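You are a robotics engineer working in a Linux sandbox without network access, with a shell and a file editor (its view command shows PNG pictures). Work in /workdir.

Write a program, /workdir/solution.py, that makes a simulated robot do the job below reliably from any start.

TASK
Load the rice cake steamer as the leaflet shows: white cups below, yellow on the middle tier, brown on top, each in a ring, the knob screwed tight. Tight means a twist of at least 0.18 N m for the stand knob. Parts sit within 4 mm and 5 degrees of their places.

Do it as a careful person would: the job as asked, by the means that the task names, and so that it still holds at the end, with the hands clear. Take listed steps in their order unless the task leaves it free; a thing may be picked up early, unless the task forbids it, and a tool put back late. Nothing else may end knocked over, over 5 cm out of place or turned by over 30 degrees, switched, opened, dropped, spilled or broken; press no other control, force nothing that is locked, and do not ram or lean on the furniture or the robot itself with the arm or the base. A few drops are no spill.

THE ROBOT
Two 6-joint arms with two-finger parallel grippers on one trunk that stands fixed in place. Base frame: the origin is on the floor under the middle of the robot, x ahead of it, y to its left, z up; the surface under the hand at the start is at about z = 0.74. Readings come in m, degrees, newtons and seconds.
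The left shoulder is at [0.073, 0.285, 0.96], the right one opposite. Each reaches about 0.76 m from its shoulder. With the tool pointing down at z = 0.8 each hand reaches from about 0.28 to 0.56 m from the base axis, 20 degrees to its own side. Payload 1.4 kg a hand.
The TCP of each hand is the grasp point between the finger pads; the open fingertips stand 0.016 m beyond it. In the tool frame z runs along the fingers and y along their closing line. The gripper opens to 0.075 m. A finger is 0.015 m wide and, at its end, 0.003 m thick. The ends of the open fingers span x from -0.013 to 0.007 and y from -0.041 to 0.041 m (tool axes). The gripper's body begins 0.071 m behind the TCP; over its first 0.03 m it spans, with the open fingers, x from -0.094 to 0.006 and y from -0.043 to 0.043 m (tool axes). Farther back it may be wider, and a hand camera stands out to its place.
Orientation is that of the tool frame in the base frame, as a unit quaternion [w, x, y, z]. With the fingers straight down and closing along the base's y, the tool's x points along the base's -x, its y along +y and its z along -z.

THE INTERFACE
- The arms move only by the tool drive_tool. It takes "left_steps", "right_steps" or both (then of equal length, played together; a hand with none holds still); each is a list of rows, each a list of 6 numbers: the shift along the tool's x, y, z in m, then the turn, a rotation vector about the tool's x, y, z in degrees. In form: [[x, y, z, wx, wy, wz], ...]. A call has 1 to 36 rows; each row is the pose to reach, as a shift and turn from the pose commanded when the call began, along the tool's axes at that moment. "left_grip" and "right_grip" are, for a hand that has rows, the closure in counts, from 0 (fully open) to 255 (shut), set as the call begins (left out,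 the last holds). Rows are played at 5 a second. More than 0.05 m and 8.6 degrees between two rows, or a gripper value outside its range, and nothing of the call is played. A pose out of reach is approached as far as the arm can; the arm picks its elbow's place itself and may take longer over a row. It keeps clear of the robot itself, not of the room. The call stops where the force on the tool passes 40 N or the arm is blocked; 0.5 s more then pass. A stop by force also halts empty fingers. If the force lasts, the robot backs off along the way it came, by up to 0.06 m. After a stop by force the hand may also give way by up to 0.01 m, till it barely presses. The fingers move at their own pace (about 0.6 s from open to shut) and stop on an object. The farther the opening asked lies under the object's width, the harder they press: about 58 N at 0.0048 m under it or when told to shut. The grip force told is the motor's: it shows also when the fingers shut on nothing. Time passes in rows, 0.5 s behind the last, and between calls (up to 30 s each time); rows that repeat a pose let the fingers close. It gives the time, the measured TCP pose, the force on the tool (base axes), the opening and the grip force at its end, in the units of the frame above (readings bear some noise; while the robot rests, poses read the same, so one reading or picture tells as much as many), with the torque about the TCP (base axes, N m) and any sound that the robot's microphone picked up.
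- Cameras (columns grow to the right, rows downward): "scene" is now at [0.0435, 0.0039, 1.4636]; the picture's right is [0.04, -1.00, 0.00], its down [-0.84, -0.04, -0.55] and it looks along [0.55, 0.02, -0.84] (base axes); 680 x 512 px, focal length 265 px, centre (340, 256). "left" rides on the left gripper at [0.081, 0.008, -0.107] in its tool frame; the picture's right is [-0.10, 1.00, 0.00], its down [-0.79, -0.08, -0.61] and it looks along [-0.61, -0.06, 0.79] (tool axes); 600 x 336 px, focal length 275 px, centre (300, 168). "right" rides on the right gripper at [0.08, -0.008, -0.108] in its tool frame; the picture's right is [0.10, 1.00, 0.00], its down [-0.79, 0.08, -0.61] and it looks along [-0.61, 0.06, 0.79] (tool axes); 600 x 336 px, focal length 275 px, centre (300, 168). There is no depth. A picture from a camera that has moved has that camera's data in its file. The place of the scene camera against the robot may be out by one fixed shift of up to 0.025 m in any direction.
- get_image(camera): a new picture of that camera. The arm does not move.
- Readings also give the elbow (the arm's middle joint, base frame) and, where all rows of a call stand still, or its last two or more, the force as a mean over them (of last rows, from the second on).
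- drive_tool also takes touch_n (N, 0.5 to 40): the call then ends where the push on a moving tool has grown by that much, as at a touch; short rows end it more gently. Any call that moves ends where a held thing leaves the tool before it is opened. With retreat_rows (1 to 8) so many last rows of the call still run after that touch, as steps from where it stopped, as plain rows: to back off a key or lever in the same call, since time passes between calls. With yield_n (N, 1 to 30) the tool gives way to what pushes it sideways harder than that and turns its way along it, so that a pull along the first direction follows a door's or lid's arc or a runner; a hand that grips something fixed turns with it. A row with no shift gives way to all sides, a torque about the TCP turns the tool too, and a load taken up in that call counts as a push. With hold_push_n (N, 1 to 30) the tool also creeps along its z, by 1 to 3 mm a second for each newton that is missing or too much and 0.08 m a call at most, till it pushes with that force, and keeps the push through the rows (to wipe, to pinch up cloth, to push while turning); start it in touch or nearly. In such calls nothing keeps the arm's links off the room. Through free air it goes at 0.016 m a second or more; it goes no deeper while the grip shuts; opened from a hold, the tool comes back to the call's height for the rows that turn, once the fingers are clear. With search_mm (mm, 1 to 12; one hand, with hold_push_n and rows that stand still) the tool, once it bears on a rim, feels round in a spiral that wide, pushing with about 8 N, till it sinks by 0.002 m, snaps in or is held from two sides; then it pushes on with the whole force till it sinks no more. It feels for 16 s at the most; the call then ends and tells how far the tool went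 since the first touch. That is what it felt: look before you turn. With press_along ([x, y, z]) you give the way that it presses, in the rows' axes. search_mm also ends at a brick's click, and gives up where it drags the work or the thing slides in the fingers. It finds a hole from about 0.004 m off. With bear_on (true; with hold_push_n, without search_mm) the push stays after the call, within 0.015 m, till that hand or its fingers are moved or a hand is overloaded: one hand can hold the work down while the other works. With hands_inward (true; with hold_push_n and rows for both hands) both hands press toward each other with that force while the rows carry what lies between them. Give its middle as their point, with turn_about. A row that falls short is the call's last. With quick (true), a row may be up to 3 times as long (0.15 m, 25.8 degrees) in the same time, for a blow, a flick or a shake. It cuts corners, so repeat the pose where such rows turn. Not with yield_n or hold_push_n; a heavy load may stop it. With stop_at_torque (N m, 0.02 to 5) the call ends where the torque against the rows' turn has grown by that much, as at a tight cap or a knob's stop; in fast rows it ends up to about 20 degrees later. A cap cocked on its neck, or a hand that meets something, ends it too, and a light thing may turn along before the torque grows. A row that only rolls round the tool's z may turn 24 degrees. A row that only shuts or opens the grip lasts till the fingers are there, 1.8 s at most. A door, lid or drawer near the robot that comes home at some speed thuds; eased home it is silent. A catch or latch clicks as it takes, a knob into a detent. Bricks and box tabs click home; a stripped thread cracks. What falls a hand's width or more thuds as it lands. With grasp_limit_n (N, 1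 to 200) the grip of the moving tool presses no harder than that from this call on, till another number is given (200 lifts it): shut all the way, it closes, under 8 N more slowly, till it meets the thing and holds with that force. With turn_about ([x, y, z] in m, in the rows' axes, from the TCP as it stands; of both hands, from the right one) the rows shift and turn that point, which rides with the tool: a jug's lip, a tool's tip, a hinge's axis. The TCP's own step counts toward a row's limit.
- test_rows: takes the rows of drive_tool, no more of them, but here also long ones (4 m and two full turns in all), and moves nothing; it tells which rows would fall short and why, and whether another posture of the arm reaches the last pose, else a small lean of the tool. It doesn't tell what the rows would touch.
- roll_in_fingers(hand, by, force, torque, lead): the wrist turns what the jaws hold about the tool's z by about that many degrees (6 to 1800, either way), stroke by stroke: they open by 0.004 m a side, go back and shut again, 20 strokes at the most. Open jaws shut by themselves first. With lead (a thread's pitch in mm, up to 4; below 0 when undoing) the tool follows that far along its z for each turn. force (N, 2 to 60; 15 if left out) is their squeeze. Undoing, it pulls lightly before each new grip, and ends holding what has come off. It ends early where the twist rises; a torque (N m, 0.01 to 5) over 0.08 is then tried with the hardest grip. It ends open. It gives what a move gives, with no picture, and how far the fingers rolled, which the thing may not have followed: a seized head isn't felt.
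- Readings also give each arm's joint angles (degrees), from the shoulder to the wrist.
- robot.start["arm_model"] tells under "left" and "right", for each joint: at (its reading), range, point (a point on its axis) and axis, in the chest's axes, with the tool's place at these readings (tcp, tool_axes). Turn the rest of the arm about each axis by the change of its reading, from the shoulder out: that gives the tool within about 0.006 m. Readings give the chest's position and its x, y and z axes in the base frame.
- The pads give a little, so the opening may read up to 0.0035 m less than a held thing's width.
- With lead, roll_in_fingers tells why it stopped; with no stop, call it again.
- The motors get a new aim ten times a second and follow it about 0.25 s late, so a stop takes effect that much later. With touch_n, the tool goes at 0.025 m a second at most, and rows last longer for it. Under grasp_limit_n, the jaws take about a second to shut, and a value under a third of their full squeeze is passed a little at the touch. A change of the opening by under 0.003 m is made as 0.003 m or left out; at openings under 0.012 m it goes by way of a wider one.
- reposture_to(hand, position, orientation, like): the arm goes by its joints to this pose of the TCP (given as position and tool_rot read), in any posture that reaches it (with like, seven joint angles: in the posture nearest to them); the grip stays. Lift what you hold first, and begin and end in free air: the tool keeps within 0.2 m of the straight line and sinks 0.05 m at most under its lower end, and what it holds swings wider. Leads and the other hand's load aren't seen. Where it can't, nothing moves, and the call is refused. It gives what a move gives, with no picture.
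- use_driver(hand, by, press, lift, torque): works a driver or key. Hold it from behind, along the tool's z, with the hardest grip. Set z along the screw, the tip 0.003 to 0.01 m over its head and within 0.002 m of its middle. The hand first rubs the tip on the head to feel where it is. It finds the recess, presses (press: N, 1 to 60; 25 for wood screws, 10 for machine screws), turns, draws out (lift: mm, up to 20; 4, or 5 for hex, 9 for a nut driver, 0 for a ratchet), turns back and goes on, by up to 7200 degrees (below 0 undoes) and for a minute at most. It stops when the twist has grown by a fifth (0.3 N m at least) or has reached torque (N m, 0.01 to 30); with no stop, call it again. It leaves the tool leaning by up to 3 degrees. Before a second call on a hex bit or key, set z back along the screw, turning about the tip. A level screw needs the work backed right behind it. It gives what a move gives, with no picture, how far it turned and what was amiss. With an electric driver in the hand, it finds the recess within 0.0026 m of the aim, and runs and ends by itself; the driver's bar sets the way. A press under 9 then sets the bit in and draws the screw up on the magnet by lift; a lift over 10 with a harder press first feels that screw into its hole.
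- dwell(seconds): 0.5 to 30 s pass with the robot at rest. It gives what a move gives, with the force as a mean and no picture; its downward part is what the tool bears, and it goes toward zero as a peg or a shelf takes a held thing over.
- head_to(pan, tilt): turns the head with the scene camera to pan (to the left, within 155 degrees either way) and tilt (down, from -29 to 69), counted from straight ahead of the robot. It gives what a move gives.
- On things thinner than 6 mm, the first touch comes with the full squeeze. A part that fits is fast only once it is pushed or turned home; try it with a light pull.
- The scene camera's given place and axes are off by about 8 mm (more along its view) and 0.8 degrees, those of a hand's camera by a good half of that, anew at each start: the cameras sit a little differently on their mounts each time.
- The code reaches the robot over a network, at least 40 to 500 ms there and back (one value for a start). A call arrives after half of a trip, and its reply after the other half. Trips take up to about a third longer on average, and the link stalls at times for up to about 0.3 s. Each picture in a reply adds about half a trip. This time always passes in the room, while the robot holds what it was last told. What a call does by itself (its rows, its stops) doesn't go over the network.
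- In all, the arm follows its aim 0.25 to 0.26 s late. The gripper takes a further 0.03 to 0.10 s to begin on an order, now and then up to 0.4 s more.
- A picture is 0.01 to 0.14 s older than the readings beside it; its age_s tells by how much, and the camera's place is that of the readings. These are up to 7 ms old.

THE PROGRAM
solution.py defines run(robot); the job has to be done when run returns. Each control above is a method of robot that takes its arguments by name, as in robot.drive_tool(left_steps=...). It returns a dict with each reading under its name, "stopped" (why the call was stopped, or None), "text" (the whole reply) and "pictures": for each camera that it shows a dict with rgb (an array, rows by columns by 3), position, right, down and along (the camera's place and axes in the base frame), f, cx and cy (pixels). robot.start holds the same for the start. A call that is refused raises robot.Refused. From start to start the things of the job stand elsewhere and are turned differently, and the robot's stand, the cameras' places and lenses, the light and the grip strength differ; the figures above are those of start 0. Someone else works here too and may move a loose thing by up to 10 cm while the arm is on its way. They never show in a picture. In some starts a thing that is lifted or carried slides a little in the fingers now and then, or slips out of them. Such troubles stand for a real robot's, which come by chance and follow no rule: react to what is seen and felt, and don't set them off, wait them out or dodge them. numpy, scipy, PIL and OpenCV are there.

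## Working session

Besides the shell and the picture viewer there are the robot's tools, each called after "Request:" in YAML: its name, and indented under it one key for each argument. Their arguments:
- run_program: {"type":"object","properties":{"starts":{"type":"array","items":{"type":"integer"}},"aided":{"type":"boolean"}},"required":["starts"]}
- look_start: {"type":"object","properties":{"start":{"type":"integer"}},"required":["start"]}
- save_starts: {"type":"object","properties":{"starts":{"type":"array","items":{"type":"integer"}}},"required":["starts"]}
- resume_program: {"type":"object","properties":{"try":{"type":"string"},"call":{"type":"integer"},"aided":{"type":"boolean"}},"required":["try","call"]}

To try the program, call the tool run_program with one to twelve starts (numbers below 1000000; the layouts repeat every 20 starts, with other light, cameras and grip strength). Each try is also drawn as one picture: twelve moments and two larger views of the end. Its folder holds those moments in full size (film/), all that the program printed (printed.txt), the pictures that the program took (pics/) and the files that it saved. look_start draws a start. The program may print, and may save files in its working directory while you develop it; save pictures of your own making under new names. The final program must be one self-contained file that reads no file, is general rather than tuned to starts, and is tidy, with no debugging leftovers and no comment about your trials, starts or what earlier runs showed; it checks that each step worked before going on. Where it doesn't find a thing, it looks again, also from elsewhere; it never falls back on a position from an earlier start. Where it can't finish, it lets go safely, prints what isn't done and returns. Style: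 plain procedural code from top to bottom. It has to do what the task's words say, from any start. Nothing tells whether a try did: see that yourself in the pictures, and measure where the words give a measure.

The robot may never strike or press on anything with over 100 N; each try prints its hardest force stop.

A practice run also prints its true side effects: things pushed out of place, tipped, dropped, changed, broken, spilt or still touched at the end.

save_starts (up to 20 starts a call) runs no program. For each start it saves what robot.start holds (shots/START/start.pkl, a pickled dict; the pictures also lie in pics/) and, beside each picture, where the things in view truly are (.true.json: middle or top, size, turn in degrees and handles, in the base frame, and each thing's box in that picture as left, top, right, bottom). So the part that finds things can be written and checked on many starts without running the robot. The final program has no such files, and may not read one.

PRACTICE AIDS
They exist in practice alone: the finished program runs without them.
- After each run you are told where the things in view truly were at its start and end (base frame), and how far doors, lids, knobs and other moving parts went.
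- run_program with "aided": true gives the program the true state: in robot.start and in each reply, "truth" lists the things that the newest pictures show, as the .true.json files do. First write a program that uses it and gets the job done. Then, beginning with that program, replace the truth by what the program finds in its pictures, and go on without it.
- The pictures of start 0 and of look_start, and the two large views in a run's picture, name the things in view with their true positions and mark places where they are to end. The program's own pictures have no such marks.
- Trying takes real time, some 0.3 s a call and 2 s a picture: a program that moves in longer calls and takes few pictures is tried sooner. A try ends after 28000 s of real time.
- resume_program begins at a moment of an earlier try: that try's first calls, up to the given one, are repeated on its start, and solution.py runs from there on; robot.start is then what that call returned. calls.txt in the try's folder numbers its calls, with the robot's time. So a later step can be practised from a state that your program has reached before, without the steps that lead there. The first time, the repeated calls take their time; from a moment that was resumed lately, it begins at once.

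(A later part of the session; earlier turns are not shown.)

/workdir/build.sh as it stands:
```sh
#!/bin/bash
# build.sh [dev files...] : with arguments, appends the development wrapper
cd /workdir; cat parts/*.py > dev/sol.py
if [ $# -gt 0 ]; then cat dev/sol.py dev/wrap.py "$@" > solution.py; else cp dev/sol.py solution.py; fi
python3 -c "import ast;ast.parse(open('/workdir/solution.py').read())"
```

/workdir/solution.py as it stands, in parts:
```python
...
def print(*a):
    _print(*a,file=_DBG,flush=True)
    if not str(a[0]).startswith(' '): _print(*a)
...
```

```bash
cd /workdir; ./build.sh; awk 'length>120' solution.py | wc -l; awk 'length>130' solution.py | wc -l; awk 'length>140' solution.py | wc -l; python3 - <<'EOF'
import ast,re,collections
src=open('/workdir/solution.py').read()
t=ast.parse(src)
loads=collections.Counter(n.id for n in ast.walk(t) if isinstance(n,ast.Name) and isinstance(n.ctx,ast.Load))
for n in t.body:
    if isinstance(n,ast.FunctionDef) and not loads[n.name]: print('unused fn',n.name)
    if isinstance(n,ast.Assign):
        for x in ast.walk(n):
            if isinstance(x,ast.Name) and isinstance(x.ctx,ast.Store) and not loads[x.id]: print('unused const',x.id)
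for f in ast.walk(t):
    if isinstance(f,ast.FunctionDef):
        L={n.id for n in ast.walk(f) if isinstance(n,ast.Name) and isinstance(n.ctx,ast.Load)}
        S={n.id for n in ast.walk(f) if isinstance(n,ast.Name) and isinstance(n.ctx,ast.Store)}|{a.arg for a in f.args.args}
        for s in S-L-{'_'}: print(f.name,'unused local',s)
# default params never passed
defs={f.name:f for f in t.body if isinstance(f,ast.FunctionDef)}
used=collections.defaultdict(set)
for c in ast.walk(t):
    if isinstance(c,ast.Call) and isinstance(c.func,ast.Name) and c.func.id in defs:
        a=[x.arg for x in defs[c.func.id].args.args]
        n=len(c.args)+(5 if any(isinstance(x,ast.Starred) for x in c.args) else 0)
        used[c.func.id]|=set(a[:n])|{k.arg for k in c.keywords}
for k,f in defs.items():
    a=[x.arg for x in f.args.args]
    for d in a[len(a)-len(f.args.defaults):]:
        if d not in used[k]: print(k,'default never passed',d)
EOF
awk 'length>120 {print NR": "$0}' solution.py | head -150
```

```text
70
25
6
unused fn run
read_joints unused local R
onto_plane default never passed normal
body_points default never passed opening
straight default never passed opening
sink default never passed beyond
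65: PROBES = 0.0028 * np.array([[0, 0, 0], [0, 0, 0], [1, 0, 0], [-1, 0, 0], [0.3, 1, 0], [0.3, -1, 0], [2, 0, 0], [-2, 0, 0]])
67: # The knob's last twist (N m, as read with the joints' friction in it) and the push that keeps the stand from spinning (N).
253:             spots.append(np.array([g[x], g[y]]) + step * np.array([(weight * xx).sum(), (weight * yy).sum()]) / weight.sum())
359:     front = np.c_[np.full(20, 0.0065), np.interp(z, [-0.045, -0.012, 0.004, 0.016], [0.0587, 0.0447, 0.0417, 0.0396]), z]
382:                    options={"initial_simplex": np.r_[start * 1000, 0, 0, 0] + np.vstack([np.zeros(6), np.diag([1, 1, 1, .3, .3, .3])])})
411:     edge = sum(sample(edge_fields(view)[int(soft)], np.dstack([u + side * half * nx, v + side * half * ny])) for side in (-1, 1))
416:     """Round things in the camera's axes: their centres and axes, the radius across the view and the one that points away."""
459:     sight, angle = c / np.linalg.norm(c, axis=0), np.linspace(0, 2 * np.pi, 2 * spokes, endpoint=False, dtype=np.float32)
468:     end = [edge_marks(view, c - np.sign(away) * KNOB_H / 2 * n + radius * (cos * a + sin * b), cos * b - sin * a, 0, soft)[0].mean(1)
506:     marks = whole_marks if whole or lean(R) > FALLEN or kind == "cup" and not shows_batter(view, p, R) else outline_marks
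518:         x = np.vstack([x, a + rng.uniform(0.1, 0.7, (350, 1)) * (b - c) + 0.2 * 0.85 ** step * rng.normal(size=a.shape)])
531:         points += [(x, s * (half + thick), z) for s in (-1, 1) for x in np.linspace(back, 0.007, int((0.007 - back) / 0.01) + 2)]
540:     bracket = [(x, side * x / 0.08 + y, -0.115 - 0.2 * (0.08 - x)) for x in np.arange(-0.01, 0.08, 0.012) for y in (-0.007, 0.007)]
556:     shape = np.vstack([circle(r, -height, int(r * 450)) for r in np.linspace(0.006, PLATE_R, 7)] if held["kind"] == "tier"
587:             found.append((x, y, SLEEVE_R, top + SLEEVE_H) if thing["kind"] == "tier" else (x, y, radius + 0.004 * slope, top + radius * slope))
614:     return np.array([np.hypot(*offset[:2]), bearing(offset), pose[2], wrap(pose[3] - bearing(offset)), pose[4], pose[5]])
637:             target = np.clip(nodes[rng.integers(len(nodes))] + rng.normal(size=6) * 0.04 / POLAR_SCALE * (rng.random(6) < 0.5), low, high)
671:     """The corners (polar poses) of a short route that keeps clear of everything, and a load well over the table; or None."""
679:         away = np.linalg.norm(poses[:, None, :3] - ends[:, :3], axis=2) + 0.001 * abs(wrap(poses[:, None, 3] - ends[:, 3]))
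680:         needed = np.minimum((np.minimum(end_gaps - 0.002, 0.01) + 10 * margin * np.maximum(away - 0.03, 0)).min(1), margin)
683:             free &= from_front(job, poses) > np.minimum((from_front(job, ends) - 0.015 + 0.3 * np.minimum(away, 0.2)).min(1), inward)
692:         route = [start, end] if free_share(start, end) == 1 else grow_route(start, end, np.maximum(low, [0.2] + [-180] * 5), high, free_share, rng)
793:     """How far each joint stays behind its aim on its way back and forth; the shoulder's friction grows with the reach."""
848:     legs = [eased(a, b, int(leg_length(a, b) / stride + 2.8)) for a, b in zip(route, route[1:]) if leg_length(a, b) > 0.001]
910:         if not drive(job, arm, list(np.linspace(start, end, 6)) + [end]) or point_slopes(arm, point, arm["q"])[0][2] < z + 0.002:
980:     grey = ((abs(warmth(image) - job["cast"]) < 0.3) & (image.mean(2) > 0.75 * np.median(image.mean(2)[job["mat"] > 0]))).astype(np.float32)
1014:     cost += abs(wrap(grid[:, 0] - (true_pose(arm)[3] if heading is None else toward + heading))) * (0.1 if heading is None else 0.6)
1053:             rows.append(seen["weight"] @ np.r_[R.T @ (pose[:3] - p) - seen["p"], cv2.Rodrigues(R.T @ plate @ seen["R"].T)[0][:, 0]])
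1055:             tips, ahead = np.array([[0.0055, 0.0388, 0.016], [0.0055, -0.0388, 0.016]]), np.array([0.0, 30, 90, 60, 0, 0])
1057:             rows += [(errors[:10] - [0, 0, 0, 0, 0, 0, 0.45, 0.7, 0, 0]) / [1, 0.8, 1, 4, 4, 4, 0.2, 0.3, 0.7, 0.7], errors[16:] / 0.4,
1096:     job.update(top=plates[0], things=plates[1:], doubt=0.035, clutter=[(*plates[0]["p"][:2], 0.03, MAT_Z + 0.17), (0.4, 0.0, 1.0, MAT_Z + 0.05)])
1142:     return 1 - np.percentile(brightness(0.006), 40, axis=1) / np.maximum(np.percentile(brightness(0.034), 35, axis=1), 1)
1183:     return np.vstack([places + UP * (0.001 + 0.017 * np.hypot(*axis[:2])) for axis in axes]), np.repeat(axes, len(places), 0)
1188:     seen = (facing(view, centres, axes) > SIDE_ON) & (np.linalg.norm(view["p"] - centres, axis=1) < (0.4 if "q" in view else 1.5))
1228:     """The cup that a close picture shows most clearly on its side or upside down, on the table or the top plate, or None."""
1231:     ground = np.where(np.hypot(X - plate[0], Y - plate[1]) < PLATE_R, plate[2] + 0.002, np.where(mat > 0, MAT_Z, TABLE_Z))
1258:         middle = onto_plane(view, project(view, middle_of(seen)), UP * (ground_under(job, seen["p"]) + KNOB_H / 2 + 0.001))
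1259:         upright, *fallen = [fit_outline(view, "knob", middle + KNOB_H / 2 * axis, axes_along(axis), [0.004, 0.004, 0.001], 9, whole=True)
1294:             near = [thing for thing in job["things"] if thing["kind"] != "tier" and flat_distance(thing["p"], seen["p"]) < 0.035]
1327:     """List a tier that a close picture shows near a place, flat or leaning on something, unless it is listed already."""
1329:         seen = find_plate(view, np.r_[place[:2], MAT_Z + height], reach=reach, spread=[0.05, 0.05, 0.01], tilt=tilt, least=9)
1330:         if seen and seen["p"][2] < MAT_Z + height + 0.015 and all(flat_distance(seen["p"], plate["p"]) > 0.1 for plate in [job["top"]] + loose(job, "tier")):
1348:     """Places all over the mat and along its edges: those near a given place first, or else those beyond the other cups."""
1351:     middle = np.mean([thing["p"] for thing in job["things"] if thing["kind"] != "tier"] or [job["top"]["p"]], 0) + [0.2, 0, 0]
1352:     return sorted(np.c_[X[near], Y[near], np.full(near.sum(), MAT_Z + 0.02)], key=lambda p: flat_distance(p, (first + [middle])[0]))
1360:         if seen and abs(seen["p"][2] - top["p"][2]) < 0.006 and (seen["holes"] >= 9 or abs(bearing((top["R"].T @ seen["R"])[:, 0])) < 3):
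1388:     unseen = [thing for thing in former if all(flat_distance(thing["p"], other["p"]) > 0.025 for other in job["things"])]
1406:     kept = [tier for tier in loose(job, "tier") if any(flat_distance(p, tier["p"]) < 0.02 for p in discs) and not tier.get("lost")]
1410:     likely = [p for p in discs * ("tier" in missing(job)) if all(flat_distance(p, tier["p"]) > 0.025 for tier in loose(job, "tier"))]
1448:     """As rate_poses, but marked down: an awkward hand, a camera over the robot's own base, a pose like one that has failed."""
1473:     """The best angles to grip a thing across its width however it lies, so that the hand can right it, and their mark."""
1484:     """The best angles to grip a lying thing round its middle at any heading, from end to end if need be, and their mark."""
1485:     poses, marks = grip_table(job, arm, grip_place(dict(thing, grip=-HEIGHTS[thing["kind"]] / 2)), OPENINGS[thing["kind"]], thing)
1535:     takes = {(hand, i): best_grips(job, arms[hand], grip_place(thing), kind, thing) for hand in HANDS for i, thing in enumerate(things)}
1536:     leaves = {(hand, name): best_grips(job, arms[hand], standing_grip(kind, seat), kind, lift=0.035) for hand in HANDS for name, seat in seats.items()}
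1550:                 options.append((min(mark, onward) + 0.2 * (mark + onward), (arms[hand], things[i], first, last, None, spot)))
1578:     if held is not None and (squeeze < 2 or abs(arm["opening"] - WIDTHS[held["kind"]]) > (0.022 if "grip" in held else 0.005)):
1579:         job["things"].append(dict(held, p=np.r_[held_place(arm)[0][:2], MAT_Z + HEIGHTS[held["kind"]]], R=np.eye(3), lost=True))
1628:         seen = fit_outline(view, thing["kind"], thing["p"], thing["R"], [spread, spread, min(spread, 0.003 + tilt / 4000)], tilt)
1646:     return batter_colour(view, thing) in (None, thing["colour"]) and (fallen is None or flat_distance(fallen["p"], thing["p"]) > 0.03)
1717:     poses = np.array([pose_at(target, pose_of(target, from_rotvec(share * correction) @ R)[3:], point) for share in np.linspace(1, 0, 9)])
1734:     if not travel(job, arm, raised(pose, HOVER + edge / 2)) or not straight(job, arm, raised(pose, edge + 0.006)) or not holding(job, arm):
1751:     rest = np.interp(np.degrees(np.arccos(np.clip(axes[..., 2], -1, 1))), [0, 25, FALLEN, 100, 125], [0, 25, 80, 80, 180])
1765:             worth = np.minimum(marks, 0.5) - lean_left(arm, poses, marks) / 50 - abs(wrap(poses[..., 3] - here[3])) / 2000
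1790:         freed, move = best_hand(dict(job, things=[other for other in job["things"] if other is not cup]), thing)[2], best_hand(job, cup)
1857:         if point_slopes(arm, foot, arm["q"])[0][2] > seat[2] + 0.007 and trim(job, arm, foot, seat + UP * 0.0035, 0.001, True):
1877:     """Whether a picture shows a cup flat in this ring; None where it cannot tell. A perched cup counts as loose again."""
1893:             view = look_at(job, np.mean([ring_place(job, ring) for ring in rings], 0) + UP * CUP_H / 2, 0.21, heading, 10)
2128:             "stale": True, "surveys": 0, "failures": [], "dropped": set(), "clutter": [(0.4, 0.0, 1.0, 0.93)], "back": np.full(len(GRID_Y), 0.6),
2154:     print("Not done: " + ", ".join(name for name, _ in steps) if steps else "The steamer is loaded and its knob is tight.")
```

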